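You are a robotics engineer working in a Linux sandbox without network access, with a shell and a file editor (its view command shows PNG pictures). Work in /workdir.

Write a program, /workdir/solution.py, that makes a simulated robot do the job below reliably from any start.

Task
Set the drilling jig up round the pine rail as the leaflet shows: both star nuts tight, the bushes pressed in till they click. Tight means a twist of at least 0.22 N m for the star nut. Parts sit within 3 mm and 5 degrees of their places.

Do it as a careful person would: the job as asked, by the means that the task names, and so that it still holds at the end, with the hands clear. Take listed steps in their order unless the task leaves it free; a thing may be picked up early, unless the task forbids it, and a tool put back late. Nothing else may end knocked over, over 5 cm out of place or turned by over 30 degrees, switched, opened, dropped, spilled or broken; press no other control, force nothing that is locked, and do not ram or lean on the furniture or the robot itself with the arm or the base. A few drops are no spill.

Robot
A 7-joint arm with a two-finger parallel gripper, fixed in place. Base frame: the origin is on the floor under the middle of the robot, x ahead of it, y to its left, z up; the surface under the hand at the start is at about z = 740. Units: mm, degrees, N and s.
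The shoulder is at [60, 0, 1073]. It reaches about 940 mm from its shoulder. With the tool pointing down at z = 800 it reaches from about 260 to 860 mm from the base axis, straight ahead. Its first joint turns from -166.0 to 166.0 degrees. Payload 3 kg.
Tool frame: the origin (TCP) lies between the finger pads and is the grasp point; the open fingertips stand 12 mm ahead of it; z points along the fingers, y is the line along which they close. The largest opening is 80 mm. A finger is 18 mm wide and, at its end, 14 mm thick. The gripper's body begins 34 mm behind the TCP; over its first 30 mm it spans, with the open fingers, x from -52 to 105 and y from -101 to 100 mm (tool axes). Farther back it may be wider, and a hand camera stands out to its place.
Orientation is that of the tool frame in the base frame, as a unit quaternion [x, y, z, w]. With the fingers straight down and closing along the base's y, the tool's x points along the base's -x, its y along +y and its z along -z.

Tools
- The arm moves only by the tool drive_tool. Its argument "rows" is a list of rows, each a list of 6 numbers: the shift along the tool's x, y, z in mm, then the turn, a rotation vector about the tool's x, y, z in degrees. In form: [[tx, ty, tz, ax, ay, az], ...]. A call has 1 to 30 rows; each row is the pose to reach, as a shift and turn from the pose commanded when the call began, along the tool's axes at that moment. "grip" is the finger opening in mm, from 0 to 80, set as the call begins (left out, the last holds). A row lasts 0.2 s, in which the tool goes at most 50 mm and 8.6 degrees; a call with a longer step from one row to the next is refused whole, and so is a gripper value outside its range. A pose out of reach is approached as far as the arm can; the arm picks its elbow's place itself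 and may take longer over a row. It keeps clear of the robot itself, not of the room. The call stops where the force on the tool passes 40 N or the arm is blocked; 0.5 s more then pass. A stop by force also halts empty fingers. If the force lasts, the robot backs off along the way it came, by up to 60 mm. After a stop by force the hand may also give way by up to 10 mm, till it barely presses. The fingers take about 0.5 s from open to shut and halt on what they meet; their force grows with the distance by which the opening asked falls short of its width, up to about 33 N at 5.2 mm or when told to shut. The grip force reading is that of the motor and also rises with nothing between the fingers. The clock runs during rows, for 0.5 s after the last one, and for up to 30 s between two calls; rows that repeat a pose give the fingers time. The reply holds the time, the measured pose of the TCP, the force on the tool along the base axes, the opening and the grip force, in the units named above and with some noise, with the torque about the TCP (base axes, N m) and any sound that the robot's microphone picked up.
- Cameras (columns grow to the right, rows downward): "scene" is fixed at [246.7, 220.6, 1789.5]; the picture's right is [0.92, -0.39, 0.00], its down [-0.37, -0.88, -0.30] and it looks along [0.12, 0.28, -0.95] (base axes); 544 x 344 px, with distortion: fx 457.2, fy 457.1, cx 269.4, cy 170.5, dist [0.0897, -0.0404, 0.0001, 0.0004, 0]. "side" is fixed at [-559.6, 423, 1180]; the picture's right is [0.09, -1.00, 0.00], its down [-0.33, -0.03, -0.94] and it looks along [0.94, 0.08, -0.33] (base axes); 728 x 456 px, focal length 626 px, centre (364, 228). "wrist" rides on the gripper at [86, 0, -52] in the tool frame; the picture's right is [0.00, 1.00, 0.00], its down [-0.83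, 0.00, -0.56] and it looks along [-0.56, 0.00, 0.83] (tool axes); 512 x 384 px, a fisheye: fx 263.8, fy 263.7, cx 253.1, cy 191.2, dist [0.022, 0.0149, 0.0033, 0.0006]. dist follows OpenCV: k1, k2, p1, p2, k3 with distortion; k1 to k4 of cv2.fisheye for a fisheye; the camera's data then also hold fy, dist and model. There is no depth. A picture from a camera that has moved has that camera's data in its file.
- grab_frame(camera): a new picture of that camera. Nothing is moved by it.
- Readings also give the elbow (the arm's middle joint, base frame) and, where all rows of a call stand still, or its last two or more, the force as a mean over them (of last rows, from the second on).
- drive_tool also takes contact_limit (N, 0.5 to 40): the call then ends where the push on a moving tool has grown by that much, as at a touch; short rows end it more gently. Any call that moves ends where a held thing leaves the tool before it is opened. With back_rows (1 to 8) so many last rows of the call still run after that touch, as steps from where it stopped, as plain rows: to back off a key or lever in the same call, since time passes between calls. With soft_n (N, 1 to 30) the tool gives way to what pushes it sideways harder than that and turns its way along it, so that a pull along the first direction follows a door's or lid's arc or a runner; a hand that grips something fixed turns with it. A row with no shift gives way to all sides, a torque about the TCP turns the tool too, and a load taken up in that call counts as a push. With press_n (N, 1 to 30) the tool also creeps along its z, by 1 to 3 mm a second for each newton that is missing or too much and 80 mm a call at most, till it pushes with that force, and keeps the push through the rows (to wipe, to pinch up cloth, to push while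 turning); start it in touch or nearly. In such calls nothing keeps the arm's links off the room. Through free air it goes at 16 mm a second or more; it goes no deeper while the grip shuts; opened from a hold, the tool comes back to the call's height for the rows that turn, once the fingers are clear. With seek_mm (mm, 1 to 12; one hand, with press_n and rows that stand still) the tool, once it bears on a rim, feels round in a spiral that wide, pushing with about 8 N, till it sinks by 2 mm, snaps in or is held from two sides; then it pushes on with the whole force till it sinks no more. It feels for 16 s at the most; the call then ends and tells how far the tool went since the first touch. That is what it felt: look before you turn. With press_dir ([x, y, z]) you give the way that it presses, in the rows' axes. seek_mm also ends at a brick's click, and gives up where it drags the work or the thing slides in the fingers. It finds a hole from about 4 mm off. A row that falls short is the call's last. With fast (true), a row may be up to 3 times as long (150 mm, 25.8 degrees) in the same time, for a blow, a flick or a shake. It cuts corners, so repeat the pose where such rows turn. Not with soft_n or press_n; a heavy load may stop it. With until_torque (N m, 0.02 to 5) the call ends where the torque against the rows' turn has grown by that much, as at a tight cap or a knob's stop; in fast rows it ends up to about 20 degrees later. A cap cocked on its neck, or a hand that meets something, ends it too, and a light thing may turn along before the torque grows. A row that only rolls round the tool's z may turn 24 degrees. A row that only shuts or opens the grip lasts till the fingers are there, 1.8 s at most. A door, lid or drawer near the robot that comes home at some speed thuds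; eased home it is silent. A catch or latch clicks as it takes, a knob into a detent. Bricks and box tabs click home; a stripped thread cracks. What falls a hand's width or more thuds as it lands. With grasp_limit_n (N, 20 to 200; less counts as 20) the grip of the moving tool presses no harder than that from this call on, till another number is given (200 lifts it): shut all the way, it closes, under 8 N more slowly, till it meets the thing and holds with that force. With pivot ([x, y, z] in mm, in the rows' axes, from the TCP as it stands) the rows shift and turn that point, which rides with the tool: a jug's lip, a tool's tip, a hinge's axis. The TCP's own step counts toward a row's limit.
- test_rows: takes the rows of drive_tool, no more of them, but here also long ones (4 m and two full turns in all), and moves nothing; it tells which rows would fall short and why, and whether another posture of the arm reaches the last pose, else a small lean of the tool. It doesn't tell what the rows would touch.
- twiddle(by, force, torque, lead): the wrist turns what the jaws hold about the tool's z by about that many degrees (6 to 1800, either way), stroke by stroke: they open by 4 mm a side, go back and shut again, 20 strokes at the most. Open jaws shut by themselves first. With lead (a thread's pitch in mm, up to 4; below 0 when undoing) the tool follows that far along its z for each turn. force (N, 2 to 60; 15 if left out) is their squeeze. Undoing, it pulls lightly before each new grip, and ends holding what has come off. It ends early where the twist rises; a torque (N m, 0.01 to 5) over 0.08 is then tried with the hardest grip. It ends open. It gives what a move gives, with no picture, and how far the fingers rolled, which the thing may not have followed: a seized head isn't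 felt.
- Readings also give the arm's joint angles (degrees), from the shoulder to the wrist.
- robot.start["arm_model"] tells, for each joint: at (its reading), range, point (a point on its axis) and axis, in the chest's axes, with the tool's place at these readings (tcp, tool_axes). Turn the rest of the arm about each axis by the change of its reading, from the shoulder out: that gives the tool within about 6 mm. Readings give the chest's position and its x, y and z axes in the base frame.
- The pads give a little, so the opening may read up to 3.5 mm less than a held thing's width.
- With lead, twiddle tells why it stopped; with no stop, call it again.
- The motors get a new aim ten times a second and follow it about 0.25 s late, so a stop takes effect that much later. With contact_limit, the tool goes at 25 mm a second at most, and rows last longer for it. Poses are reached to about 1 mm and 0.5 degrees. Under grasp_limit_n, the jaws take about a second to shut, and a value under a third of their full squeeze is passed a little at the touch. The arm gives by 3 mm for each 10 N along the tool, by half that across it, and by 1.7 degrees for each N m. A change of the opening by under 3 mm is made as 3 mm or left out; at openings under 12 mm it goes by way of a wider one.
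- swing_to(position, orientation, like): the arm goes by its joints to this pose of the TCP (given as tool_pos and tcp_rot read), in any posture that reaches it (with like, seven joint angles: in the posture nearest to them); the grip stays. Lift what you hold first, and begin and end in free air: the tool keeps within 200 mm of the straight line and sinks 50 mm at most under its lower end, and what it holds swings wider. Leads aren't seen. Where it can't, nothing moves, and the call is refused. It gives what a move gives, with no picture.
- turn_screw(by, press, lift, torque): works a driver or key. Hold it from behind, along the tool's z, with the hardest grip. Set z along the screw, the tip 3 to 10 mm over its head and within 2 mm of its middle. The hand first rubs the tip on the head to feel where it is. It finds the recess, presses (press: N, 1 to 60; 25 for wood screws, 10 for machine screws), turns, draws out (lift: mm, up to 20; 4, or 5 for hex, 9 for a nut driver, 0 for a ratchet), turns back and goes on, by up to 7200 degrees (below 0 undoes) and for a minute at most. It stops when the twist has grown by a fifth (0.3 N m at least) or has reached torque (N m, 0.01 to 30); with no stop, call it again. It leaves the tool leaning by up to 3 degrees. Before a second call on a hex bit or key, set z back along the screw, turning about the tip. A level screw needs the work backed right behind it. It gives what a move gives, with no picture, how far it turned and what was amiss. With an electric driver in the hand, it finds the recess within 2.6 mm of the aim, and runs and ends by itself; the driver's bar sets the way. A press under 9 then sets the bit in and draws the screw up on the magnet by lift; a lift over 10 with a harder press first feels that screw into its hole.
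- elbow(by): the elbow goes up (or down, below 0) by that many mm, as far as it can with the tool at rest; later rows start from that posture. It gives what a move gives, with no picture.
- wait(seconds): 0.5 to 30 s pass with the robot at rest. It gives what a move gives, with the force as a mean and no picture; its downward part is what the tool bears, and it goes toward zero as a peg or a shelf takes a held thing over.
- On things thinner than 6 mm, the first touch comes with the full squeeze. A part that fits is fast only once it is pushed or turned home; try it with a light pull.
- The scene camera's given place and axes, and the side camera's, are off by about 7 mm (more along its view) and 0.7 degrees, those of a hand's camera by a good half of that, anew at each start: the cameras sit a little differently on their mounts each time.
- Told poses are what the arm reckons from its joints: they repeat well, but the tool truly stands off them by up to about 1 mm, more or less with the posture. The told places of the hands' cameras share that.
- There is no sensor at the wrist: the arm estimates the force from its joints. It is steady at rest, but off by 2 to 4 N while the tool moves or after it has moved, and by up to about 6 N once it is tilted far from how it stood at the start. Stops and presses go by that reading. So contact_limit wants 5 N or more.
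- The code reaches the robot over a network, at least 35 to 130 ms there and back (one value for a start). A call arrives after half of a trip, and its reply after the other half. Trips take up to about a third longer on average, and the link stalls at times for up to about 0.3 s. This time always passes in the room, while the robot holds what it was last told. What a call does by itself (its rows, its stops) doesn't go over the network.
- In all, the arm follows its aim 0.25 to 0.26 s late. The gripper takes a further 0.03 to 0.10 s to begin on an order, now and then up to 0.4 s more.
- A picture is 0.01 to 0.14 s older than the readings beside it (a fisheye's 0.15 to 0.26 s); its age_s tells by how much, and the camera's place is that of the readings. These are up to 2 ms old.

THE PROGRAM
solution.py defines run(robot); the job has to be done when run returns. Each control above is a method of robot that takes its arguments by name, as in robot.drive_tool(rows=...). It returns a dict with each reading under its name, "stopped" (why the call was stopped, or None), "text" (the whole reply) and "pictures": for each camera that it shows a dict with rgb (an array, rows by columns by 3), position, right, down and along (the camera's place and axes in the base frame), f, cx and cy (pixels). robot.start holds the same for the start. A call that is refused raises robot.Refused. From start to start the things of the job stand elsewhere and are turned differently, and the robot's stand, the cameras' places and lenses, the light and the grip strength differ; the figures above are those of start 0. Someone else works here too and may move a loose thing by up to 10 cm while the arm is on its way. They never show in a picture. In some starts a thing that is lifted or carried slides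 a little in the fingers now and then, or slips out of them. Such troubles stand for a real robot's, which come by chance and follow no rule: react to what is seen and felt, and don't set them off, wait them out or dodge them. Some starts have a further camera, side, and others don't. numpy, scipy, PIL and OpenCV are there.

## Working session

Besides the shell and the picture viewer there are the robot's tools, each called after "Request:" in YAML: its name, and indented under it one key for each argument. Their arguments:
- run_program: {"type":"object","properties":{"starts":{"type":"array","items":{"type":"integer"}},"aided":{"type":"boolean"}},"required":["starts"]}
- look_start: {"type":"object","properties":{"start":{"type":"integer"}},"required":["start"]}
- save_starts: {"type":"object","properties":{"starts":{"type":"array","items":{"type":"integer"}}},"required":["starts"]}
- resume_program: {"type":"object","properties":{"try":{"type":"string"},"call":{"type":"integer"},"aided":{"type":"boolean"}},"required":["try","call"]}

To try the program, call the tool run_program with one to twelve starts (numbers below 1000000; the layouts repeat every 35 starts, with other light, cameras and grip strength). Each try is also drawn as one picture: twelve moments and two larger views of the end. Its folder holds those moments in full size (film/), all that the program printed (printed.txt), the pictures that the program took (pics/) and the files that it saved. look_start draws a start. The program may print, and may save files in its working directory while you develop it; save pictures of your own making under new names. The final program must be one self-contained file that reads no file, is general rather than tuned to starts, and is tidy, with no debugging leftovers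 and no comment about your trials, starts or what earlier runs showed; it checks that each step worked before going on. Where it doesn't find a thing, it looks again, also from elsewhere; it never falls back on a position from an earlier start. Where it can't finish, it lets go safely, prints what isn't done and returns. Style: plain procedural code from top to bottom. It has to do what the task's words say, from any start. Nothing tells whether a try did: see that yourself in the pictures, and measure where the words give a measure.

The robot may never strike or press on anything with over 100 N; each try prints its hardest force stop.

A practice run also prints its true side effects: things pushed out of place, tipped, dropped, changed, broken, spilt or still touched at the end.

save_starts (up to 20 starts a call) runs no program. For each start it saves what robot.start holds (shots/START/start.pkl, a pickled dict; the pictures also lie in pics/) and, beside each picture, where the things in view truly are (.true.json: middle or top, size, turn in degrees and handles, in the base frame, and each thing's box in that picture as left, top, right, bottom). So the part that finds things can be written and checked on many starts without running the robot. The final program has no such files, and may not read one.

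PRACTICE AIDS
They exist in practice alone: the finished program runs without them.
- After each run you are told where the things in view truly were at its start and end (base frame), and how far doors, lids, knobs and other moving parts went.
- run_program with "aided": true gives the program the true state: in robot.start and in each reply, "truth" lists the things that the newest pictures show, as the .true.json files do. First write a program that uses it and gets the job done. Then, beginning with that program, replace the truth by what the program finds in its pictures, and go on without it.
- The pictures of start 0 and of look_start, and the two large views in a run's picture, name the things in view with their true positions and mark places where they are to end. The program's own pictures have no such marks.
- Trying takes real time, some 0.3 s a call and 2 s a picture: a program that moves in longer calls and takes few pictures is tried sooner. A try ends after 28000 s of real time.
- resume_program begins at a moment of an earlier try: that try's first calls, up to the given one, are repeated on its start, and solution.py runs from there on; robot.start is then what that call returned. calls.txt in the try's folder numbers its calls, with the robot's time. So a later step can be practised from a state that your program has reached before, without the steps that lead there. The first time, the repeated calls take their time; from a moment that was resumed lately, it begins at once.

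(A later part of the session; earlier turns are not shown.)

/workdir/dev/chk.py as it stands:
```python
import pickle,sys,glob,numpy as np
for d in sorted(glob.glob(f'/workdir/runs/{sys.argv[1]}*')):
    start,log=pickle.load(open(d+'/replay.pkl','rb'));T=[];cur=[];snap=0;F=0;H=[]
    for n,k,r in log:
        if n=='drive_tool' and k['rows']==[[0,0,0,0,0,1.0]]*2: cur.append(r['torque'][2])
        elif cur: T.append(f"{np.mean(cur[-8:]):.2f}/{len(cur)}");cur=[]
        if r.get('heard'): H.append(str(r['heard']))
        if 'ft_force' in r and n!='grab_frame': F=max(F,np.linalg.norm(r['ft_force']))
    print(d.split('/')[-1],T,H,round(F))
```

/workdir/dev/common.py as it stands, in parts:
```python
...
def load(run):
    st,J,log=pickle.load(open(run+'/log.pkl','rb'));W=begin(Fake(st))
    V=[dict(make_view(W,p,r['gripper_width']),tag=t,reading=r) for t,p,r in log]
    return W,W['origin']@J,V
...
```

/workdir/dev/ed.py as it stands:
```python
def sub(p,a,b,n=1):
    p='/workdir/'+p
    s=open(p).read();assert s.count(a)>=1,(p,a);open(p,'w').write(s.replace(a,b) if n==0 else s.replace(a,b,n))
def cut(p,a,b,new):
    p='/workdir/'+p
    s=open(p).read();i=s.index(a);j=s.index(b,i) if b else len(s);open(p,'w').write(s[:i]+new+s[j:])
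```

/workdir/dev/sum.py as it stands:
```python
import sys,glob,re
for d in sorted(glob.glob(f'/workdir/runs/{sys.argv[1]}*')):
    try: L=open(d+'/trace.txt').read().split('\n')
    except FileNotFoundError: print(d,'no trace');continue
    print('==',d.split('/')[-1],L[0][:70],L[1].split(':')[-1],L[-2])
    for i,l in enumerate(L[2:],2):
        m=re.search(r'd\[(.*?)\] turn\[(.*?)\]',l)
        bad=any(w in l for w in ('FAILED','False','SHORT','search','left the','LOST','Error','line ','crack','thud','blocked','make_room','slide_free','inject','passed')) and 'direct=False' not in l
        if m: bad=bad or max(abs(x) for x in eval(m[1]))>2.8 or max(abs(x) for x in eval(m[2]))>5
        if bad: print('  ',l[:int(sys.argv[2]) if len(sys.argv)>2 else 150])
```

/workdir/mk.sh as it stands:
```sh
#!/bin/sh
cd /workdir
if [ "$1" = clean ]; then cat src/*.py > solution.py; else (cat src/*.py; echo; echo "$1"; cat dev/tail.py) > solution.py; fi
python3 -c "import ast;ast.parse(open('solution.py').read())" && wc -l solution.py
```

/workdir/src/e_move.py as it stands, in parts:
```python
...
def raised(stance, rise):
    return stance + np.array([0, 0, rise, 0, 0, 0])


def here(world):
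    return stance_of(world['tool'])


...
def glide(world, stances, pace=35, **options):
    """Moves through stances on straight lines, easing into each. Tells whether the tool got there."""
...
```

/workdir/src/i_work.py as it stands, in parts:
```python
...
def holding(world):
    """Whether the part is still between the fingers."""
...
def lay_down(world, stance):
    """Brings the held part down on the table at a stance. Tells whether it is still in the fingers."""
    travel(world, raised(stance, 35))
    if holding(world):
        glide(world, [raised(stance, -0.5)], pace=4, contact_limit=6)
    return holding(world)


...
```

```bash
cd /workdir && cat > dev/q53.py <<'E'
import pickle,sys,glob,numpy as np,re
from scipy.spatial.transform import Rotation as R
n=0;tot={}
for run in sorted(sum([glob.glob(f'/workdir/runs/{a}_*') for a in sys.argv[1:]],[])):
    start,log=pickle.load(open(run+'/replay.pkl','rb'));prev=start
    for i,(nm,k,r) in enumerate(log):
        if nm=='drive_tool' and 'contact_limit' in k:
            goal=np.array(prev['tool_pos'])+R.from_quat(prev['tcp_rot']).apply(k['rows'][-1][:3])
            tot[k['contact_limit']]=tot.get(k['contact_limit'],0)+1
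            miss=r['tool_pos'][2]-goal[2]
            if miss>4 and 'left' not in (r['stopped'] or ''): print(run[-12:],i+1,k['contact_limit'],round(miss,1),r['ft_force'],r['gripper_width'],(r['stopped'] or '')[:70])
        if 'tool_pos' in r: prev=r
print(tot)
E
python3 dev/q53.py 038 039 041 | cut -c1-170 | awk '{ if ($0 !~ / 0\.[0-9] stopped/) print }' | head -70
```

```text
038_start100 271 6 6.1 [1.3, 0.7, 3.3] 22.5 stopped in row 5: the force on the tool changed by as much as was aske
038_start100 300 6 6.9 [1.9, -1.2, 1.5] 22.5 stopped in row 5: the force on the tool changed by as much as was aske
038_start101 266 6 6.8 [-1.1, 0.7, -3.6] 23.0 stopped in row 5: the force on the tool changed by as much as was aske
038_start101 294 6 6.3 [-0.4, 0.3, -2.1] 23.3 stopped in row 6: the force on the tool changed by as much as was aske
038_start102 160 6 21.7 [-1.1, 1.0, -2.1] 39.8 stopped in row 5: the force on the tool changed by as much as was aske
038_start102 262 6 6.8 [-0.7, 1.1, 1.7] 23.0 stopped in row 5: the force on the tool changed by as much as was aske
038_start103 40 6 4.8 [-0.2, -1.8, 1.1] 25.1 stopped in row 3: the force on the tool changed by as much as was aske
038_start103 44 6 4.2 [0.3, -3.0, 2.3] 25.1 stopped in row 5: the force on the tool changed by as much as was aske
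038_start103 48 6 4.1 [-0.6, -1.3, 1.0] 25.1 stopped in row 4: the force on the tool changed by as much as was aske
038_start103 97 6 17.1 [-3.2, -2.3, 1.1] 29.6 stopped in row 5: the force on the tool changed by as much as was aske
038_start103 264 6 6.7 [-1.7, -1.5, 1.2] 22.8 stopped in row 5: the force on the tool changed by as much as was aske
038_start103 293 6 7.4 [-1.6, -1.1, 1.0] 23.2 stopped in row 5: the force on the tool changed by as much as was aske
038_start104 69 6 17.2 [-0.2, -0.1, 0.4] 29.4 stopped in row 4: the force on the tool changed by as much as was aske
038_start104 172 6 10.9 [-2.1, 1.4, -3.0] 39.9 stopped in row 9: the force on the tool changed by as much as was aske
038_start104 264 6 7.1 [-0.4, 1.1, 0.1] 22.8 stopped in row 6: the force on the tool changed by as much as was aske
038_start104 292 6 7.2 [-0.2, -0.6, 0.1] 23.1 stopped in row 4: the force on the tool changed by as much as was aske
038_start105 161 6 22.2 [0.2, -0.8, 1.4] 29.0 stopped in row 2: the force on the tool changed by as much as was aske
038_start105 166 6 17.6 [1.2, 0.2, -0.2] 29.0 stopped in row 4: the force on the tool changed by as much as was aske
038_start105 204 6 23.4 [-1.4, -4.8, -1.0] 23.0 stopped in row 14: the force on the tool changed by as much as was ask
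038_start105 270 6 25.5 [2.0, 1.2, -0.3] 23.2 stopped in row 14: the force on the tool changed by as much as was ask
038_start105 302 6 22.2 [-0.5, -0.6, -2.8] 40.0 stopped in row 5: the force on the tool changed by as much as was aske
038_start105 394 6 9.2 [-0.6, -0.9, -0.4] 23.0 stopped in row 6: the force on the tool changed by as much as was aske
038_start105 423 6 7.3 [0.2, -1.4, 0.1] 23.0 stopped in row 6: the force on the tool changed by as much as was aske
038_start106 39 6 5.6 [0.3, -1.7, 2.3] 24.7 stopped in row 5: the force on the tool changed by as much as was aske
038_start106 43 6 6.5 [-0.2, -2.6, 2.0] 24.7 stopped in row 4: the force on the tool changed by as much as was aske
038_start106 47 6 6.0 [0.5, -1.6, 1.3] 24.7 stopped in row 5: the force on the tool changed by as much as was aske
038_start106 51 6 7.0 [0.8, -1.3, 1.9] 24.7 stopped in row 4: the force on the tool changed by as much as was aske
038_start106 100 6 4.3 [0.4, -1.8, 2.0] 25.1 stopped in row 3: the force on the tool changed by as much as was aske
038_start106 370 6 7.8 [0.0, -0.7, 1.3] 22.8 stopped in row 5: the force on the tool changed by as much as was aske
038_start107 77 6 4.1 [0.3, 1.5, 1.1] 25.2 stopped in row 4: the force on the tool changed by as much as was aske
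038_start107 81 6 4.3 [1.3, 0.7, 1.3] 25.2 stopped in row 4: the force on the tool changed by as much as was aske
038_start107 115 6 17.4 [0.6, 0.4, 1.1] 29.2 stopped in row 4: the force on the tool changed by as much as was aske
038_start107 346 6 7.2 [-0.5, 0.2, 2.1] 22.8 stopped in row 5: the force on the tool changed by as much as was aske
038_start108 69 6 17.4 [0.7, -0.8, 2.9] 29.3 stopped in row 4: the force on the tool changed by as much as was aske
038_start108 116 6 53.4 [-0.2, 0.6, 0.1] 22.8 stopped in row 5: the force on the tool changed by as much as was aske
038_start108 270 6 8.2 [-0.7, -0.2, 1.8] 22.8 stopped in row 5: the force on the tool changed by as much as was aske
038_start108 300 6 7.1 [0.2, -0.4, 3.0] 22.8 stopped in row 5: the force on the tool changed by as much as was aske
038_start109 202 6 21.5 [-0.1, 1.1, -1.1] 40.0 stopped in row 5: the force on the tool changed by as much as was aske
038_start109 293 6 7.6 [0.4, 1.6, 0.6] 23.0 stopped in row 5: the force on the tool changed by as much as was aske
038_start109 348 6 6.8 [0.4, 0.9, 2.8] 22.7 stopped in row 5: the force on the tool changed by as much as was aske
038_start110 195 6 4.2 [0.8, 0.4, -2.1] 34.5 stopped in row 10: the force on the tool changed by as much as was ask
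038_start110 289 6 7.4 [0.9, -0.6, -1.3] 22.8 stopped in row 5: the force on the tool changed by as much as was aske
038_start110 379 6 6.9 [-1.0, -2.5, -1.9] 23.0 stopped in row 6: the force on the tool changed by as much as was aske
038_start111 40 6 4.1 [1.2, 3.3, 3.4] 25.0 stopped in row 4: the force on the tool changed by as much as was aske
038_start111 108 6 17.9 [0.9, 2.4, -0.1] 29.1 stopped in row 4: the force on the tool changed by as much as was aske
038_start111 273 6 7.2 [1.4, 2.9, 2.1] 22.6 stopped in row 6: the force on the tool changed by as much as was aske
038_start111 301 6 8.1 [-0.3, 2.9, 3.5] 22.8 stopped in row 5: the force on the tool changed by as much as was aske
039_start112 67 6 16.9 [0.0, -1.0, -0.5] 29.1 stopped in row 4: the force on the tool changed by as much as was aske
039_start112 266 6 7.1 [-0.2, -2.6, -0.3] 23.2 stopped in row 4: the force on the tool changed by as much as was aske
039_start112 295 6 7.0 [-0.7, -0.5, 0.8] 23.2 stopped in row 5: the force on the tool changed by as much as was aske
039_start113 324 6 7.5 [0.1, 1.1, 2.6] 22.9 stopped in row 6: the force on the tool changed by as much as was aske
039_start113 372 6 7.0 [0.4, 0.7, 1.8] 22.9 stopped in row 5: the force on the tool changed by as much as was aske
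039_start114 90 6 15.2 [0.5, 1.3, -2.6] 29.0 stopped in row 5: the force on the tool changed by as much as was aske
039_start114 121 6 16.9 [1.0, 1.5, -3.4] 29.4 stopped in row 4: the force on the tool changed by as much as was aske
039_start114 183 6 8.6 [0.6, -0.2, -5.5] 39.8 stopped in row 9: the force on the tool changed by as much as was aske
039_start114 274 6 7.1 [0.4, -0.3, -1.8] 22.9 stopped in row 5: the force on the tool changed by as much as was aske
039_start114 303 6 7.1 [1.2, 0.3, -2.1] 23.0 stopped in row 4: the force on the tool changed by as much as was aske
039_start115 56 6 4.3 [0.5, 0.1, 3.1] 25.1 stopped in row 4: the force on the tool changed by as much as was aske
039_start115 75 6 8.6 [0.7, -0.8, -0.3] 29.6 stopped in row 7: the force on the tool changed by as much as was aske
039_start115 179 6 21.8 [0.2, -0.8, -1.1] 39.7 stopped in row 5: the force on the tool changed by as much as was aske
039_start115 292 6 6.8 [-1.3, -1.5, 3.3] 23.0 stopped in row 6: the force on the tool changed by as much as was aske
039_start115 322 6 7.1 [-0.7, -1.7, 2.1] 23.2 stopped in row 6: the force on the tool changed by as much as was aske
039_start116 40 6 4.1 [-1.5, 2.4, 1.2] 25.1 stopped in row 4: the force on the tool changed by as much as was aske
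039_start116 48 6 4.1 [-0.5, 2.2, 1.3] 25.1 stopped in row 4: the force on the tool changed by as much as was aske
039_start116 175 6 21.8 [-3.5, 1.0, 0.2] 39.7 stopped in row 4: the force on the tool changed by as much as was aske
039_start116 267 6 6.8 [-1.0, 0.9, 2.8] 23.0 stopped in row 5: the force on the tool changed by as much as was aske
039_start116 297 6 6.9 [-1.8, 1.7, 3.7] 23.2 stopped in row 6: the force on the tool changed by as much as was aske
039_start117 270 6 7.3 [2.0, 0.1, 0.9] 22.9 stopped in row 5: the force on the tool changed by as much as was aske
039_start117 299 6 6.8 [2.4, -0.2, 2.1] 22.9 stopped in row 5: the force on the tool changed by as much as was aske
039_start118 150 6 6.0 [1.6, -1.2, 1.2] 23.0 stopped in row 10: the force on the tool changed by as much as was ask
```

```bash
cd /workdir && python3 - <<'E'
exec(open('dev/ed.py').read())
sub('src/i_work.py',"""    if holding(world):
        glide(world, [raised(stance, -0.5)], pace=4, contact_limit=6)
    return holding(world)
""","""    for limit in (6, 10):
        if holding(world) and here(world)[2] > stance[2] + 4:
            glide(world, [raised(stance, -0.5)], pace=4, contact_limit=limit)
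    return holding(world)
""")
E
./mk.sh
```

```text
1988 solution.py
```

Request:
run_program:
  starts: [124,125,126,127,128,129,130,131,132,133,134,135]

```text
start 124: the program ran to its end; ended at 793 s after 302 calls; force stops 0; side effects: none; picture: runs/042_start124/film.png
truly, at the start (base frame, mm): rest pad middle [290.0, 588.0, 746.0], turned 98.0 degrees; rest pad middle [239.0, 455.0, 746.0], turned -100.0 degrees; round locating stop middle [658.0, 155.0, 753.0], turned -91.0 degrees; round locating stop middle [449.0, 231.0, 753.0], turned -69.0 degrees; round locating stop middle [386.0, 599.0, 753.0], turned 80.0 degrees; pine rail blank middle [338.0, 312.0, 750.0], turned -47.0 degrees; spacer sleeve middle [463.0, 684.0, 756.0], turned 90.0 degrees; spacer sleeve middle [437.0, 632.0, 756.0], turned 137.0 degrees; drill plate middle [601.0, 467.0, 759.0], turned -45.0 degrees; drill bush middle [830.0, 188.0, 751.0], turned -68.0 degrees; drill bush middle [668.0, 45.0, 751.0], turned 126.0 degrees; star nut middle [450.0, 98.0, 754.0], turned 102.0 degrees; star nut middle [778.0, 254.0, 754.0], turned -101.0 degrees
truly, at the end (base frame, mm): rest pad middle [470.0, 424.0, 762.0], turned -45.0 degrees; rest pad middle [558.0, 336.0, 762.0], turned 135.0 degrees; round locating stop middle [497.0, 451.0, 769.0], turned -93.0 degrees; round locating stop middle [487.0, 353.0, 769.0], turned -128.0 degrees; round locating stop middle [585.0, 363.0, 769.0], turned 79.0 degrees; pine rail blank middle [514.0, 380.0, 778.0], turned -45.0 degrees; spacer sleeve middle [594.0, 300.0, 772.0], turned 90.0 degrees; spacer sleeve middle [434.0, 460.0, 772.0], turned 137.0 degrees; drill plate middle [514.0, 380.0, 793.0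], turned -45.0 degrees; drill bush middle [563.0, 330.0, 801.0], turned -99.0 degrees; drill bush middle [464.0, 429.0, 801.0], turned -144.0 degrees; star nut middle [594.0, 300.0, 812.0], turned 66.0 degrees; star nut middle [434.0, 460.0, 812.0], turned -174.0 degrees; jig leaflet middle [751.0, 598.0, 873.0], turned -54.0 degrees
The jig is set up.

start 125: the program ran to its end; ended at 870 s after 337 calls; force stops 0; side effects: none; picture: runs/042_start125/film.png
truly, at the start (base frame, mm): rest pad middle [742.0, 506.0, 746.0], turned -8.0 degrees; rest pad middle [745.0, 401.0, 746.0], turned 103.0 degrees; round locating stop middle [670.0, -48.0, 753.0], turned -33.0 degrees; round locating stop middle [387.0, -86.0, 753.0], turned 179.0 degrees; round locating stop middle [691.0, 350.0, 753.0], turned -13.0 degrees; pine rail blank middle [596.0, 456.0, 750.0], turned 27.0 degrees; spacer sleeve middle [431.0, 410.0, 756.0], turned 19.0 degrees; spacer sleeve middle [446.0, 182.0, 756.0], turned -152.0 degrees; drill plate middle [705.0, 155.0, 759.0], turned -90.0 degrees; drill bush middle [649.0, -197.0, 751.0], turned 98.0 degrees; drill bush middle [555.0, -231.0, 751.0], turned 93.0 degrees; star nut middle [465.0, 81.0, 754.0], turned 77.0 degrees; star nut middle [850.0, -73.0, 754.0], turned -38.0 degrees
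truly, at the end (base frame, mm): rest pad middle [582.0, 93.0, 762.0], turned -90.0 degrees; rest pad middle [582.0, 217.0, 762.0], turned 90.0 degrees; round locating stop middle [621.0, 217.0, 769.0], turned -34.0 degrees; round locating stop middle [544.0, 155.0, 769.0], turned 179.0 degrees; round locating stop middle [621.0, 93.0, 769.0], turned -11.0 degrees; pine rail blank middle [582.0, 154.0, 778.0], turned 90.0 degrees; spacer sleeve middle [582.0, 42.0, 772.0], turned -56.0 degrees; spacer sleeve middle [582.0, 268.0, 772.0], turned -151.0 degrees; drill plate middle [582.0, 155.0, 793.0], turned -90.0 degrees; drill bush middle [582.0, 225.0, 801.0], turned 144.0 degrees; drill bush middle [582.0, 85.0, 801.0], turned 48.0 degrees; star nut middle [582.0, 268.0, 812.0], turned -40.0 degrees; star nut middle [582.0, 42.0, 812.0], turned -159.0 degrees; jig leaflet middle [916.0, 189.0, 873.0], turned -95.0 degrees
The jig is set up.

start 126: the program ran to its end; ended at 888 s after 322 calls; force stops 0; side effects: none; picture: runs/042_start126/film.png
truly, at the start (base frame, mm): rest pad middle [370.0, 285.0, 746.0], turned -39.0 degrees; rest pad middle [279.0, 714.0, 746.0], turned 96.0 degrees; round locating stop middle [595.0, 139.0, 753.0], turned 58.0 degrees; round locating stop middle [707.0, 106.0, 753.0], turned -9.0 degrees; round locating stop middle [365.0, 362.0, 753.0], turned 148.0 degrees; pine rail blank middle [390.0, 763.0, 750.0], turned 143.0 degrees; spacer sleeve middle [337.0, 588.0, 756.0], turned -70.0 degrees; spacer sleeve middle [315.0, 529.0, 756.0], turned 166.0 degrees; drill plate middle [566.0, 502.0, 759.0], turned -45.0 degrees; drill bush middle [448.0, 272.0, 751.0], turned 155.0 degrees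; drill bush middle [785.0, 233.0, 751.0], turned 0.0 degrees; star nut middle [518.0, 132.0, 754.0], turned 72.0 degrees; star nut middle [620.0, 75.0, 754.0], turned 147.0 degrees
truly, at the end (base frame, mm): rest pad middle [435.0, 459.0, 762.0], turned -45.0 degrees; rest pad middle [522.0, 371.0, 762.0], turned -45.0 degrees; round locating stop middle [550.0, 399.0, 769.0], turned 57.0 degrees; round locating stop middle [452.0, 388.0, 769.0], turned -9.0 degrees; round locating stop middle [462.0, 486.0, 769.0], turned 132.0 degrees; pine rail blank middle [479.0, 416.0, 778.0], turned 135.0 degrees; spacer sleeve middle [559.0, 335.0, 772.0], turned -70.0 degrees; spacer sleeve middle [399.0, 495.0, 772.0], turned 165.0 degrees; drill plate middle [479.0, 415.0, 793.0], turned -45.0 degrees; drill bush middle [429.0, 465.0, 801.0], turned -115.0 degrees; drill bush middle [528.0, 366.0, 801.0], turned -90.0 degrees; star nut middle [399.0, 495.0, 812.0], turned -69.0 degrees; star nut middle [559.0, 335.0, 812.0], turned 122.0 degrees; jig leaflet middle [647.0, 744.0, 873.0], turned -43.0 degrees
The jig is set up.

start 127: the program ran to its end; ended at 802 s after 307 calls; force stops 0; side effects: none; picture: runs/042_start127/film.png
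truly, at the start (base frame, mm): rest pad middle [550.0, 183.0, 746.0], turned 4.0 degrees; rest pad middle [727.0, 189.0, 746.0], turned 11.0 degrees; round locating stop middle [670.0, -219.0, 753.0], turned 40.0 degrees; round locating stop middle [771.0, -237.0, 753.0], turned -79.0 degrees; round locating stop middle [816.0, 249.0, 753.0], turned -157.0 degrees; pine rail blank middle [384.0, 162.0, 750.0], turned -108.0 degrees; spacer sleeve middle [613.0, 298.0, 756.0], turned 80.0 degrees; spacer sleeve middle [783.0, -11.0, 756.0], turned 161.0 degrees; drill plate middle [705.0, -45.0, 759.0], turned -90.0 degrees; drill bush middle [509.0, -290.0, 751.0], turned -80.0 degrees; drill bush middle [764.0, -84.0, 751.0], turned -91.0 degrees; star nut middle [617.0, -374.0, 754.0], turned 23.0 degrees; star nut middle [403.0, -340.0, 754.0], turned 178.0 degrees
truly, at the end (base frame, mm): rest pad middle [582.0, 17.0, 762.0], turned -91.0 degrees; rest pad middle [582.0, -107.0, 762.0], turned -90.0 degrees; round locating stop middle [620.0, 17.0, 769.0], turned 40.0 degrees; round locating stop middle [621.0, -107.0, 769.0], turned -79.0 degrees; round locating stop middle [544.0, -45.0, 769.0], turned -157.0 degrees; pine rail blank middle [582.0, -45.0, 778.0], turned -90.0 degrees; spacer sleeve middle [582.0, -158.0, 772.0], turned 80.0 degrees; spacer sleeve middle [582.0, 68.0, 772.0], turned 161.0 degrees; drill plate middle [582.0, -45.0, 793.0], turned -90.0 degrees; drill bush middle [582.0, 25.0, 801.0], turned 10.0 degrees; drill bush middle [582.0, -115.0, 801.0], turned -167.0 degrees; star nut middle [582.0, -158.0, 812.0], turned -42.0 degrees; star nut middle [582.0, 68.0, 812.0], turned 141.0 degrees; jig leaflet middle [936.0, -20.0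, 873.0], turned -92.0 degrees
The jig is set up.

start 128: the program ran to its end; ended at 813 s after 316 calls; force stops 0; side effects: none; picture: runs/042_start128/film.png
truly, at the start (base frame, mm): rest pad middle [516.0, 179.0, 746.0], turned 145.0 degrees; rest pad middle [787.0, 236.0, 746.0], turned -38.0 degrees; round locating stop middle [449.0, -339.0, 753.0], turned -28.0 degrees; round locating stop middle [586.0, -350.0, 753.0], turned -149.0 degrees; round locating stop middle [661.0, 240.0, 753.0], turned 44.0 degrees; pine rail blank middle [438.0, 252.0, 750.0], turned 92.0 degrees; spacer sleeve middle [473.0, -62.0, 756.0], turned 110.0 degrees; spacer sleeve middle [568.0, 362.0, 756.0], turned 98.0 degrees; drill plate middle [705.0, 5.0, 759.0], turned -90.0 degrees; drill bush middle [738.0, -161.0, 751.0], turned -158.0 degrees; drill bush middle [546.0, -300.0, 751.0], turned -90.0 degrees; star nut middle [760.0, -269.0, 754.0], turned -147.0 degrees; star nut middle [677.0, -213.0, 754.0], turned 157.0 degrees
truly, at the end (base frame, mm): rest pad middle [582.0, -57.0, 762.0], turned 90.0 degrees; rest pad middle [582.0, 67.0, 762.0], turned -90.0 degrees; round locating stop middle [621.0, 67.0, 769.0], turned -32.0 degrees; round locating stop middle [544.0, 5.0, 769.0], turned -180.0 degrees; round locating stop middle [620.0, -57.0, 769.0], turned 41.0 degrees; pine rail blank middle [583.0, 5.0, 778.0], turned 90.0 degrees; spacer sleeve middle [582.0, 118.0, 772.0], turned 125.0 degrees; spacer sleeve middle [582.0, -108.0, 772.0], turned 38.0 degrees; drill plate middle [582.0, 5.0, 793.0], turned -90.0 degrees; drill bush middle [582.0, -65.0, 801.0], turned 21.0 degrees; drill bush middle [582.0, 75.0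, 801.0], turned 0.0 degrees; star nut middle [582.0, -108.0, 812.0], turned 142.0 degrees; star nut middle [582.0, 118.0, 812.0], turned 79.0 degrees; jig leaflet middle [941.0, -92.0, 873.0], turned -92.0 degrees
The jig is set up.

start 129: the program ran to its end; ended at 868 s after 342 calls; force stops 0; side effects: none; picture: runs/042_start129/film.png
truly, at the start (base frame, mm): rest pad middle [586.0, 294.0, 746.0], turned -179.0 degrees; rest pad middle [653.0, 205.0, 746.0], turned 71.0 degrees; round locating stop middle [660.0, -309.0, 753.0], turned 177.0 degrees; round locating stop middle [467.0, -46.0, 753.0], turned -150.0 degrees; round locating stop middle [562.0, 219.0, 753.0], turned -170.0 degrees; pine rail blank middle [854.0, 263.0, 750.0], turned 162.0 degrees; spacer sleeve middle [394.0, 157.0, 756.0], turned -164.0 degrees; spacer sleeve middle [507.0, 247.0, 756.0], turned -148.0 degrees; drill plate middle [705.0, 5.0, 759.0], turned -90.0 degrees; drill bush middle [497.0, -365.0, 751.0], turned 9.0 degrees; drill bush middle [688.0, -186.0, 751.0], turned -64.0 degrees; star nut middle [357.0, -241.0, 754.0], turned 80.0 degrees; star nut middle [753.0, -177.0, 754.0], turned -146.0 degrees
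truly, at the end (base frame, mm): rest pad middle [582.0, -57.0, 762.0], turned 90.0 degrees; rest pad middle [582.0, 67.0, 762.0], turned -90.0 degrees; round locating stop middle [544.0, 5.0, 769.0], turned 177.0 degrees; round locating stop middle [621.0, 67.0, 769.0], turned -146.0 degrees; round locating stop middle [621.0, -57.0, 769.0], turned 79.0 degrees; pine rail blank middle [582.0, 6.0, 778.0], turned -90.0 degrees; spacer sleeve middle [582.0, 118.0, 772.0], turned -163.0 degrees; spacer sleeve middle [582.0, -108.0, 772.0], turned -148.0 degrees; drill plate middle [582.0, 5.0, 793.0], turned -90.0 degrees; drill bush middle [582.0, -65.0, 801.0], turned -111.0 degrees; drill bush middle [582.0, 75.0, 801.0], turned 11.0 degrees; star nut middle [582.0, -108.0, 812.0], turned 20.0 degrees; star nut middle [582.0, 118.0, 812.0], turned -159.0 degrees; jig leaflet middle [910.0, -62.0, 873.0], turned -91.0 degrees
The jig is set up.

start 130: the program ran to its end; ended at 807 s after 318 calls; force stops 0; side effects: none; picture: runs/042_start130/film.png
truly, at the start (base frame, mm): rest pad middle [446.0, -89.0, 746.0], turned -177.0 degrees; rest pad middle [801.0, 208.0, 746.0], turned 36.0 degrees; round locating stop middle [673.0, -349.0, 753.0], turned -178.0 degrees; round locating stop middle [739.0, -430.0, 753.0], turned 174.0 degrees; round locating stop middle [538.0, 159.0, 753.0], turned 179.0 degrees; pine rail blank middle [758.0, 366.0, 750.0], turned 10.0 degrees; spacer sleeve middle [774.0, 135.0, 756.0], turned 143.0 degrees; spacer sleeve middle [443.0, 244.0, 756.0], turned -134.0 degrees; drill plate middle [705.0, -45.0, 759.0], turned -90.0 degrees; drill bush middle [452.0, -148.0, 751.0], turned -50.0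 degrees; drill bush middle [657.0, -249.0, 751.0], turned -137.0 degrees; star nut middle [427.0, -418.0, 754.0], turned 37.0 degrees; star nut middle [384.0, -251.0, 754.0], turned -109.0 degrees
truly, at the end (base frame, mm): rest pad middle [582.0, 17.0, 762.0], turned 90.0 degrees; rest pad middle [582.0, -107.0, 762.0], turned 90.0 degrees; round locating stop middle [620.0, 17.0, 769.0], turned -180.0 degrees; round locating stop middle [544.0, -45.0, 769.0], turned -170.0 degrees; round locating stop middle [620.0, -107.0, 769.0], turned 175.0 degrees; pine rail blank middle [582.0, -46.0, 778.0], turned 90.0 degrees; spacer sleeve middle [582.0, 68.0, 772.0], turned 112.0 degrees; spacer sleeve middle [582.0, -158.0, 772.0], turned 166.0 degrees; drill plate middle [582.0, -45.0, 793.0], turned -90.0 degrees; drill bush middle [582.0, -115.0, 801.0], turned 128.0 degrees; drill bush middle [582.0, 25.0, 801.0], turned -47.0 degrees; star nut middle [582.0, -158.0, 812.0], turned 23.0 degrees; star nut middle [582.0, 68.0, 812.0], turned -158.0 degrees; jig leaflet middle [917.0, -71.0, 873.0], turned -92.0 degrees
The jig is set up.

start 131: the program ran to its end; ended at 882 s after 330 calls; force stops 0; side effects: none; picture: runs/042_start131/film.png
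truly, at the start (base frame, mm): rest pad middle [633.0, -449.0, 746.0], turned 36.0 degrees; rest pad middle [563.0, -376.0, 746.0], turned 57.0 degrees; round locating stop middle [71.0, -530.0, 753.0], turned -145.0 degrees; round locating stop middle [95.0, -712.0, 753.0], turned 74.0 degrees; round locating stop middle [444.0, -236.0, 753.0], turned 14.0 degrees; pine rail blank middle [648.0, -249.0, 750.0], turned -163.0 degrees; spacer sleeve middle [389.0, -114.0, 756.0], turned -179.0 degrees; spacer sleeve middle [282.0, -381.0, 756.0], turned 11.0 degrees; drill plate middle [467.0, -530.0, 759.0], turned -135.0 degrees; drill bush middle [264.0, -716.0, 751.0], turned -3.0 degrees; drill bush middle [114.0, -602.0, 751.0], turned 68.0 degrees; star nut middle [127.0, -490.0, 754.0], turned -162.0 degrees; star nut middle [205.0, -755.0, 754.0], turned -127.0 degrees
truly, at the end (base frame, mm): rest pad middle [336.0, -487.0, 762.0], turned 45.0 degrees; rest pad middle [424.0, -399.0, 762.0], turned 45.0 degrees; round locating stop middle [451.0, -427.0, 769.0], turned -146.0 degrees; round locating stop middle [353.0, -416.0, 769.0], turned 149.0 degrees; round locating stop middle [363.0, -514.0, 769.0], turned 11.0 degrees; pine rail blank middle [380.0, -444.0, 778.0], turned -135.0 degrees; spacer sleeve middle [300.0, -523.0, 772.0], turned 136.0 degrees; spacer sleeve middle [459.0, -364.0, 772.0], turned 11.0 degrees; drill plate middle [379.0, -444.0, 793.0], turned -135.0 degrees; drill bush middle [330.0, -493.0, 801.0], turned -133.0 degrees; drill bush middle [429.0, -394.0, 801.0], turned 168.0 degrees; star nut middle [460.0, -363.0, 812.0], turned 156.0 degrees; star nut middle [300.0, -523.0, 812.0], turned -144.0 degrees; jig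 leaflet middle [514.0, -760.0, 873.0], turned -124.0 degrees
The bush has slipped out of the fingers.
The jig is set up.

start 132: the program ran to its end; ended at 1018 s after 458 calls; force stops 0; side effects: none; picture: runs/042_start132/film.png
truly, at the start (base frame, mm): rest pad middle [463.0, 652.0, 746.0], turned 14.0 degrees; rest pad middle [318.0, 702.0, 746.0], turned 59.0 degrees; round locating stop middle [475.0, 278.0, 753.0], turned -131.0 degrees; round locating stop middle [801.0, 364.0, 753.0], turned 20.0 degrees; round locating stop middle [320.0, 619.0, 753.0], turned 113.0 degrees; pine rail blank middle [296.0, 284.0, 750.0], turned 170.0 degrees; spacer sleeve middle [495.0, 597.0, 756.0], turned -106.0 degrees; spacer sleeve middle [445.0, 575.0, 756.0], turned 142.0 degrees; drill plate middle [601.0, 467.0, 759.0], turned -45.0 degrees; drill bush middle [682.0, 474.0, 751.0], turned -146.0 degrees; drill bush middle [655.0, 157.0, 751.0], turned -128.0 degrees; star nut middle [742.0, 41.0, 754.0], turned 63.0 degrees; star nut middle [723.0, 346.0, 754.0], turned -177.0 degrees; thumb nut middle [114.0, 744.0, 747.0], turned -45.0 degrees
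truly, at the end (base frame, mm): rest pad middle [470.0, 423.0, 762.0], turned -45.0 degrees; rest pad middle [558.0, 336.0, 762.0], turned -45.0 degrees; round locating stop middle [585.0, 363.0, 769.0], turned -129.0 degrees; round locating stop middle [487.0, 353.0, 769.0], turned 16.0 degrees; round locating stop middle [497.0, 451.0, 769.0], turned 112.0 degrees; pine rail blank middle [514.0, 380.0, 778.0], turned 135.0 degrees; spacer sleeve middle [594.0, 300.0, 772.0], turned -149.0 degrees; spacer sleeve middle [434.0, 460.0, 772.0], turned 142.0 degrees; drill plate middle [514.0, 379.0, 793.0], turned -45.0 degrees; drill bush middle [564.0, 330.0, 801.0], turned 124.0 degrees; drill bush middle [465.0, 429.0, 801.0], turned -37.0 degrees; star nut middle [594.0, 300.0, 812.0], turned 126.0 degrees; star nut middle [434.0, 460.0, 812.0], turned 61.0 degrees; jig leaflet middle [752.0, 611.0, 873.0], turned -45.0 degrees
The jig is set up.

start 133: the program ran to its end; ended at 1024 s after 422 calls; force stops 0; side effects: jig bush1 on the floor; picture: runs/042_start133/film.png
truly, at the start (base frame, mm): rest pad middle [424.0, -22.0, 746.0], turned 33.0 degrees; rest pad middle [674.0, 252.0, 746.0], turned 147.0 degrees; round locating stop middle [392.0, -257.0, 753.0], turned 120.0 degrees; round locating stop middle [444.0, -204.0, 753.0], turned 99.0 degrees; round locating stop middle [738.0, 120.0, 753.0], turned 71.0 degrees; pine rail blank middle [553.0, 237.0, 750.0], turned -116.0 degrees; spacer sleeve middle [659.0, 111.0, 756.0], turned -27.0 degrees; spacer sleeve middle [416.0, 174.0, 756.0], turned 127.0 degrees; drill plate middle [705.0, -95.0, 759.0], turned -90.0 degrees; drill bush middle [475.0, -472.0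, 751.0], turned 88.0 degrees; drill bush middle [755.0, -393.0, 751.0], turned -44.0 degrees; star nut middle [700.0, -279.0, 754.0], turned 175.0 degrees; star nut middle [489.0, -359.0, 754.0], turned -155.0 degrees
truly, at the end (base frame, mm): rest pad middle [582.0, -33.0, 762.0], turned 90.0 degrees; rest pad middle [582.0, -157.0, 762.0], turned 90.0 degrees; round locating stop middle [544.0, -95.0, 769.0], turned 120.0 degrees; round locating stop middle [621.0, -33.0, 769.0], turned 101.0 degrees; round locating stop middle [621.0, -157.0, 769.0], turned 75.0 degrees; pine rail blank middle [582.0, -94.0, 778.0], turned -90.0 degrees; spacer sleeve middle [582.0, 18.0, 772.0], turned -27.0 degrees; spacer sleeve middle [582.0, -208.0, 772.0], turned 126.0 degrees; drill plate middle [582.0, -95.0, 793.0], turned -90.0 degrees; drill bush middle [722.0, -1302.0, 12.0], turned 18.0 degrees; drill bush middle [582.0, -25.0, 801.0], turned 47.0 degrees; star nut middle [582.0, 18.0, 812.0], turned -158.0 degrees; star nut middle [582.0, -208.0, 812.0], turned 142.0 degrees; jig leaflet middle [877.0, -8.0, 873.0], turned -89.0 degrees
The stop has slipped out of the fingers.
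The nut has slipped out of the fingers.
The bush has slipped out of the fingers.
Not done: bush.

start 134: the program ran to its end; ended at 959 s after 376 calls; force stops 0; side effects: none; picture: runs/042_start134/film.png
truly, at the start (base frame, mm): rest pad middle [349.0, 692.0, 746.0], turned 79.0 degrees; rest pad middle [399.0, 745.0, 746.0], turned -141.0 degrees; round locating stop middle [731.0, 184.0, 753.0], turned 116.0 degrees; round locating stop middle [857.0, 351.0, 753.0], turned 178.0 degrees; round locating stop middle [324.0, 795.0, 753.0], turned 10.0 degrees; pine rail blank middle [220.0, 496.0, 750.0], turned 92.0 degrees; spacer sleeve middle [360.0, 404.0, 756.0], turned 128.0 degrees; spacer sleeve middle [438.0, 694.0, 756.0], turned -35.0 degrees; drill plate middle [601.0, 537.0, 759.0], turned -45.0 degrees; drill bush middle [430.0, 401.0, 751.0], turned 12.0 degrees; drill bush middle [465.0, 344.0, 751.0], turned 167.0 degrees; star nut middle [422.0, 283.0, 754.0], turned -145.0 degrees; star nut middle [761.0, 365.0, 754.0], turned 28.0 degrees
truly, at the end (base frame, mm): rest pad middle [470.0, 495.0, 762.0], turned -46.0 degrees; rest pad middle [558.0, 407.0, 762.0], turned 135.0 degrees; round locating stop middle [498.0, 521.0, 769.0], turned 115.0 degrees; round locating stop middle [487.0, 423.0, 769.0], turned -171.0 degrees; round locating stop middle [585.0, 434.0, 769.0], turned 11.0 degrees; pine rail blank middle [515.0, 451.0, 778.0], turned 135.0 degrees; spacer sleeve middle [434.0, 530.0, 772.0], turned 128.0 degrees; spacer sleeve middle [594.0, 370.0, 772.0], turned -125.0 degrees; drill plate middle [514.0, 451.0, 793.0], turned -45.0 degrees; drill bush middle [563.0, 401.0, 801.0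], turned -95.0 degrees; drill bush middle [464.0, 500.0, 801.0], turned -102.0 degrees; star nut middle [434.0, 530.0, 812.0], turned 122.0 degrees; star nut middle [594.0, 371.0, 812.0], turned 8.0 degrees; jig leaflet middle [741.0, 681.0, 873.0], turned -44.0 degrees
The pad has slipped out of the fingers.
The jig is set up.

start 135: the program ran to its end; ended at 841 s after 327 calls; force stops 0; side effects: none; picture: runs/042_start135/film.png
truly, at the start (base frame, mm): rest pad middle [388.0, 87.0, 746.0], turned 176.0 degrees; rest pad middle [767.0, 32.0, 746.0], turned -81.0 degrees; round locating stop middle [536.0, -316.0, 753.0], turned -78.0 degrees; round locating stop middle [482.0, -356.0, 753.0], turned -102.0 degrees; round locating stop middle [429.0, -51.0, 753.0], turned -128.0 degrees; pine rail blank middle [546.0, 283.0, 750.0], turned -11.0 degrees; spacer sleeve middle [683.0, 270.0, 756.0], turned -59.0 degrees; spacer sleeve middle [662.0, 98.0, 756.0], turned -57.0 degrees; drill plate middle [705.0, -95.0, 759.0], turned -90.0 degrees; drill bush middle [391.0, -110.0, 751.0], turned 65.0 degrees; drill bush middle [671.0, -376.0, 751.0], turned 176.0 degrees; star nut middle [789.0, -209.0, 754.0], turned 66.0 degrees; star nut middle [553.0, -486.0, 754.0], turned -114.0 degrees; thumb nut middle [557.0, 445.0, 747.0], turned -90.0 degrees; lock ring middle [647.0, 438.0, 748.0], turned -90.0 degrees; filter bowl middle [647.0, 525.0, 791.0], turned -90.0 degrees
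truly, at the end (base frame, mm): rest pad middle [582.0, -157.0, 762.0], turned 90.0 degrees; rest pad middle [582.0, -33.0, 762.0], turned -90.0 degrees; round locating stop middle [621.0, -33.0, 769.0], turned -79.0 degrees; round locating stop middle [544.0, -95.0, 769.0], turned -103.0 degrees; round locating stop middle [621.0, -157.0, 769.0], turned -124.0 degrees; pine rail blank middle [583.0, -95.0, 778.0], turned 90.0 degrees; spacer sleeve middle [582.0, -208.0, 772.0], turned -59.0 degrees; spacer sleeve middle [582.0, 18.0, 772.0], turned -57.0 degrees; drill plate middle [582.0, -95.0, 793.0], turned -90.0 degrees; drill bush middle [582.0, -165.0, 801.0], turned -40.0 degrees; drill bush middle [582.0, -25.0, 801.0], turned -94.0 degrees; star nut middle [582.0, 18.0, 812.0], turned 18.0 degrees; star nut middle [582.0, -208.0, 812.0], turned -47.0 degrees; jig leaflet middle [935.0, -117.0, 873.0], turned -91.0 degrees
The jig is set up.
```

```bash
cd /workdir; ls; ls runs | tail -15; python3 dev/chk.py 042; python3 dev/sum.py 042 140 | head -80
```

```text
dev
mk.sh
pics
runs
shots
solution.py
src
src_old
start0
041_start26
041_start3
041_start31
042_start124
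042_start125
042_start126
042_start127
042_start128
042_start129
042_start130
042_start131
042_start132
042_start133
042_start134
042_start135
042_start124 ['0.41/12', '0.41/13'] ['snap', 'snap'] 29
042_start125 ['0.48/12', '0.50/12'] ['snap', 'snap'] 27
042_start126 ['0.40/13', '0.42/16'] ['snap', 'snap'] 29
042_start127 ['0.53/12', '0.43/17'] ['snap', 'snap'] 26
042_start128 ['0.49/15', '0.41/14'] ['snap', 'snap'] 25
042_start129 ['0.60/12', '0.64/12'] ['snap', 'snap'] 28
042_start130 ['0.53/12', '0.64/12'] ['snap', 'snap'] 28
042_start131 ['0.41/12', '0.49/12'] ['snap', 'snap'] 27
042_start132 ['0.47/17', '0.54/12'] ['snap', 'snap'] 26
042_start133 ['0.58/12', '0.55/12'] ['snap', 'thud', 'thud, thud, thud'] 26
042_start134 ['0.41/14', '0.41/12'] ['snap', 'snap'] 27
042_start135 ['0.43/12', '0.40/22'] ['snap', 'snap'] 29
== 042_start124 [26 39s] calibrate: share 1.00 mount [89.6, 0.2, -48.5] z0 740.3  [1.0, 229.0] -9 cpu 32
== 042_start125 [26 40s] calibrate: share 0.99 mount [85.1, -2.0, -51.7] z0 740.1  [-44.0, 242.0] -5 cpu 36
   [45 84s] measure_hold: True d[-0.5, -0.0, 2.1] turn[-0.0, 6.0, 0.0] open 24.6
== 042_start126 [26 42s] calibrate: share 1.00 mount [92.8, -4.8, -52.4] z0 740.2  [-111.0, 257.0] 2 cpu 63
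   [133 247s] make_room: False
   [139 282s] slide_free: True [-235.2, 193.5, 77.4, -248.6, 15.4, -0.0]
   [141 286s] search: rail[-349.8, 170.9, 10.0] up1.00 yaw-172 s1.01
== 042_start127 [25 37s] calibrate: share 0.99 mount [84.7, -0.6, -47.8] z0 740.6  [-29.0, 261.0] -2 cpu 34
   [168 291s] pick_up: nut[295.5, -179.1, 14.0] up1.00 yaw28 s0.97 FAILED
   [172 296s] search: nut[259.9, -116.0, 14.0] up1.00 yaw27 s0.97; nut[329.2, 34.8, 14.0] up1.00 yaw-8 s0.97
== 042_start128 [26 38s] calibrate: share 0.99 mount [89.3, -0.7, -52.3] z0 741.4  [94.0, 266.0] -2 cpu 36
== 042_start129 [25 37s] calibrate: share 0.98 mount [87.4, 1.3, -56.8] z0 740.9  [67.0, 232.0] -1 cpu 36
   [160 282s] measure_hold: True d[0.3, 0.1, 3.6] turn[0.1, 6.4, -0.1] open 44.4
   [165 290s] measure_hold: True d[-0.5, -0.1, -3.4] turn[0.1, -6.2, 0.5] open 44.4
   [170 298s] measure_hold: True d[0.7, -0.1, 3.8] turn[0.2, 6.3, -0.1] open 44.4
   [175 306s] measure_hold: True d[-0.7, 0.1, -3.4] turn[0.0, -6.1, 0.1] open 44.4
   [175 306s] insert: False off [-2.4, 0.7, 24.9, 0.1, 5.6, 0.1]
== 042_start130 [26 40s] calibrate: share 1.01 mount [87.5, -2.9, -54.7] z0 740.3  [22.0, 242.0] -2 cpu 35
   [122 206s] pick_up: sleeve[-52.6, 61.2, 32.0] up1.00 yaw0 s0.74 FAILED
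== 042_start131 [26 41s] calibrate: share 1.00 mount [86.6, 3.8, -53.4] z0 741.2  [145.0, 228.0] 11 cpu 36
   [282]   drive_tool stopped in row 4: the held thing left the tool; the commanded pose is now the measured one 
   [282 791s] travel: SHORT of [70.1, -0.1, 92.5, -0.0, -0.9, 0.0] at [273.4, 111.8, 140.3, -239.7, -0.0, 0.2]
   [284 796s] insert: False LOST
   [286 798s] search: bush[367.0, 52.9, 11.8] up0.00 yaw58 s0.93
== 042_start132 [25 39s] calibrate: share 0.97 mount [90.8, 8.6, -61.0] z0 740.8  [-11.0, 241.0] -1 cpu 45
   [102 138s] insert: False off [-1.9, -0.3, 12.6, 0.3, -0.2, 0.2]
   [186 246s] pick_up: stop[44.4, -99.7, 13.5] up1.00 yaw0 s1.00 FAILED
   [194 263s] search: stop[211.5, 197.3, 13.5] up1.00 yaw0 s1.02; stop[-306.9, 24.7, 13.5] up1.00 yaw-0 s0.99; stop[-29.2, -125.3, 13.5] up1.00
   [323 496s] measure_hold: True d[0.5, 0.1, 3.7] turn[-0.0, 0.6, 0.0] open 35.0
== 042_start133 [25 38s] calibrate: share 1.00 mount [91.8, 2.8, -58.0] z0 740.0  [-86.0, 200.0] 2 cpu 46
   [63]   drive_tool stopped in row 5: the held thing left the tool; the commanded pose is now the measured one 
   [65 124s] pick_up: stop[108.7, -139.0, 13.5] up1.00 yaw-0 s0.98 FAILED
   [71 136s] search: stop[-215.2, 155.6, 13.5] up1.00 yaw0 s1.02; stop[163.4, -189.3, 13.5] up1.00 yaw-0 s1.00; stop[99.6, -137.7, 13.5] up1.00
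   [95 177s] measure_hold: True d[0.5, 0.1, 6.0] turn[-0.1, 0.4, -0.0] open 29.2
   [95 177s] insert: False off [0.0, 0.2, 21.8, -359.9, -0.4, -0.3]
   [198]   drive_tool stopped in row 5: the held thing left the tool; the commanded pose is now the measured one 
   [200 357s] pick_up: nut[184.5, 119.1, 14.0] up1.00 yaw25 s0.99 FAILED
   [206 370s] search: nut[263.8, -92.7, 14.0] up1.00 yaw-5 s0.98; nut[187.5, 119.0, 14.0] up1.00 yaw23 s0.97
   [320]   drive_tool stopped in row 11: the held thing left the tool; the commanded pose is now the measured on thud
   [320 844s] travel: SHORT of [69.5, -0.1, 92.2, -0.0, -0.5, 0.0] at [166.8, -33.3, 150.7, 4.6, -0.2, 0.0]
   [321]   wait  thud, thud, thud
   [322 849s] insert: False LOST
   [350 899s] search: 
   [350 899s] make_room: False
   [350 899s] slide_free: False [-4.4, 24.7, 122.5, -109.7, -0.0, 0.2]
   [373 939s] search: 
   [373 939s] make_room: False
   [373 939s] slide_free: False [-4.1, 24.4, 121.9, -110.2, 0.1, 0.4]
   [397 981s] search: 
   [397 981s] make_room: False
   [397 981s] slide_free: False [-3.5, 24.5, 122.3, -110.1, -0.3, -0.1]
   [421 1022s] search: 
   [421 1022s] make_room: False
   [421 1022s] slide_free: False [-4.5, 25.0, 121.9, -110.1, -0.1, 0.1]
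== 042_start134 [31 46s] calibrate: share 0.99 mount [86.3, 1.9, -54.9] z0 739.7  [-4.0, 230.0] 1 cpu 49
   [39]   drive_tool stopped in row 21: the held thing left the tool; the commanded pose is now the measured on 
   [39 79s] travel: SHORT of [-61.7, -0.7, 50.6, -270.0, -0.7, -0.0] at [-74.3, 2.5, 100.1, -263.3, -0.9, -0.1]
   [41 83s] insert: False LOST
   [47 92s] seated: pad False NONE
   [53 108s] search: pad[-290.5, 127.8, 6.0] up1.00 yaw174 s1.03; pad[-89.8, -9.0, 22.0] up1.00 yaw93 s0.99
   [87 174s] measure_hold: False d[0.0, 0.0, 0.0] turn[0.0, 0.0, 0.0] open 25.1
   [171 319s] measure_hold: True d[0.5, 0.0, 2.9] turn[-0.0, 0.6, 0.0] open 28.8
   [249 472s] measure_hold: True d[0.4, -0.2, 3.6] turn[-0.0, 1.8, -0.1] open 35.0
== 042_start135 [26 40s] calibrate: share 0.99 mount [85.7, -0.2, -50.2] z0 740.4  [18.0, 260.0] -1 cpu 34
```

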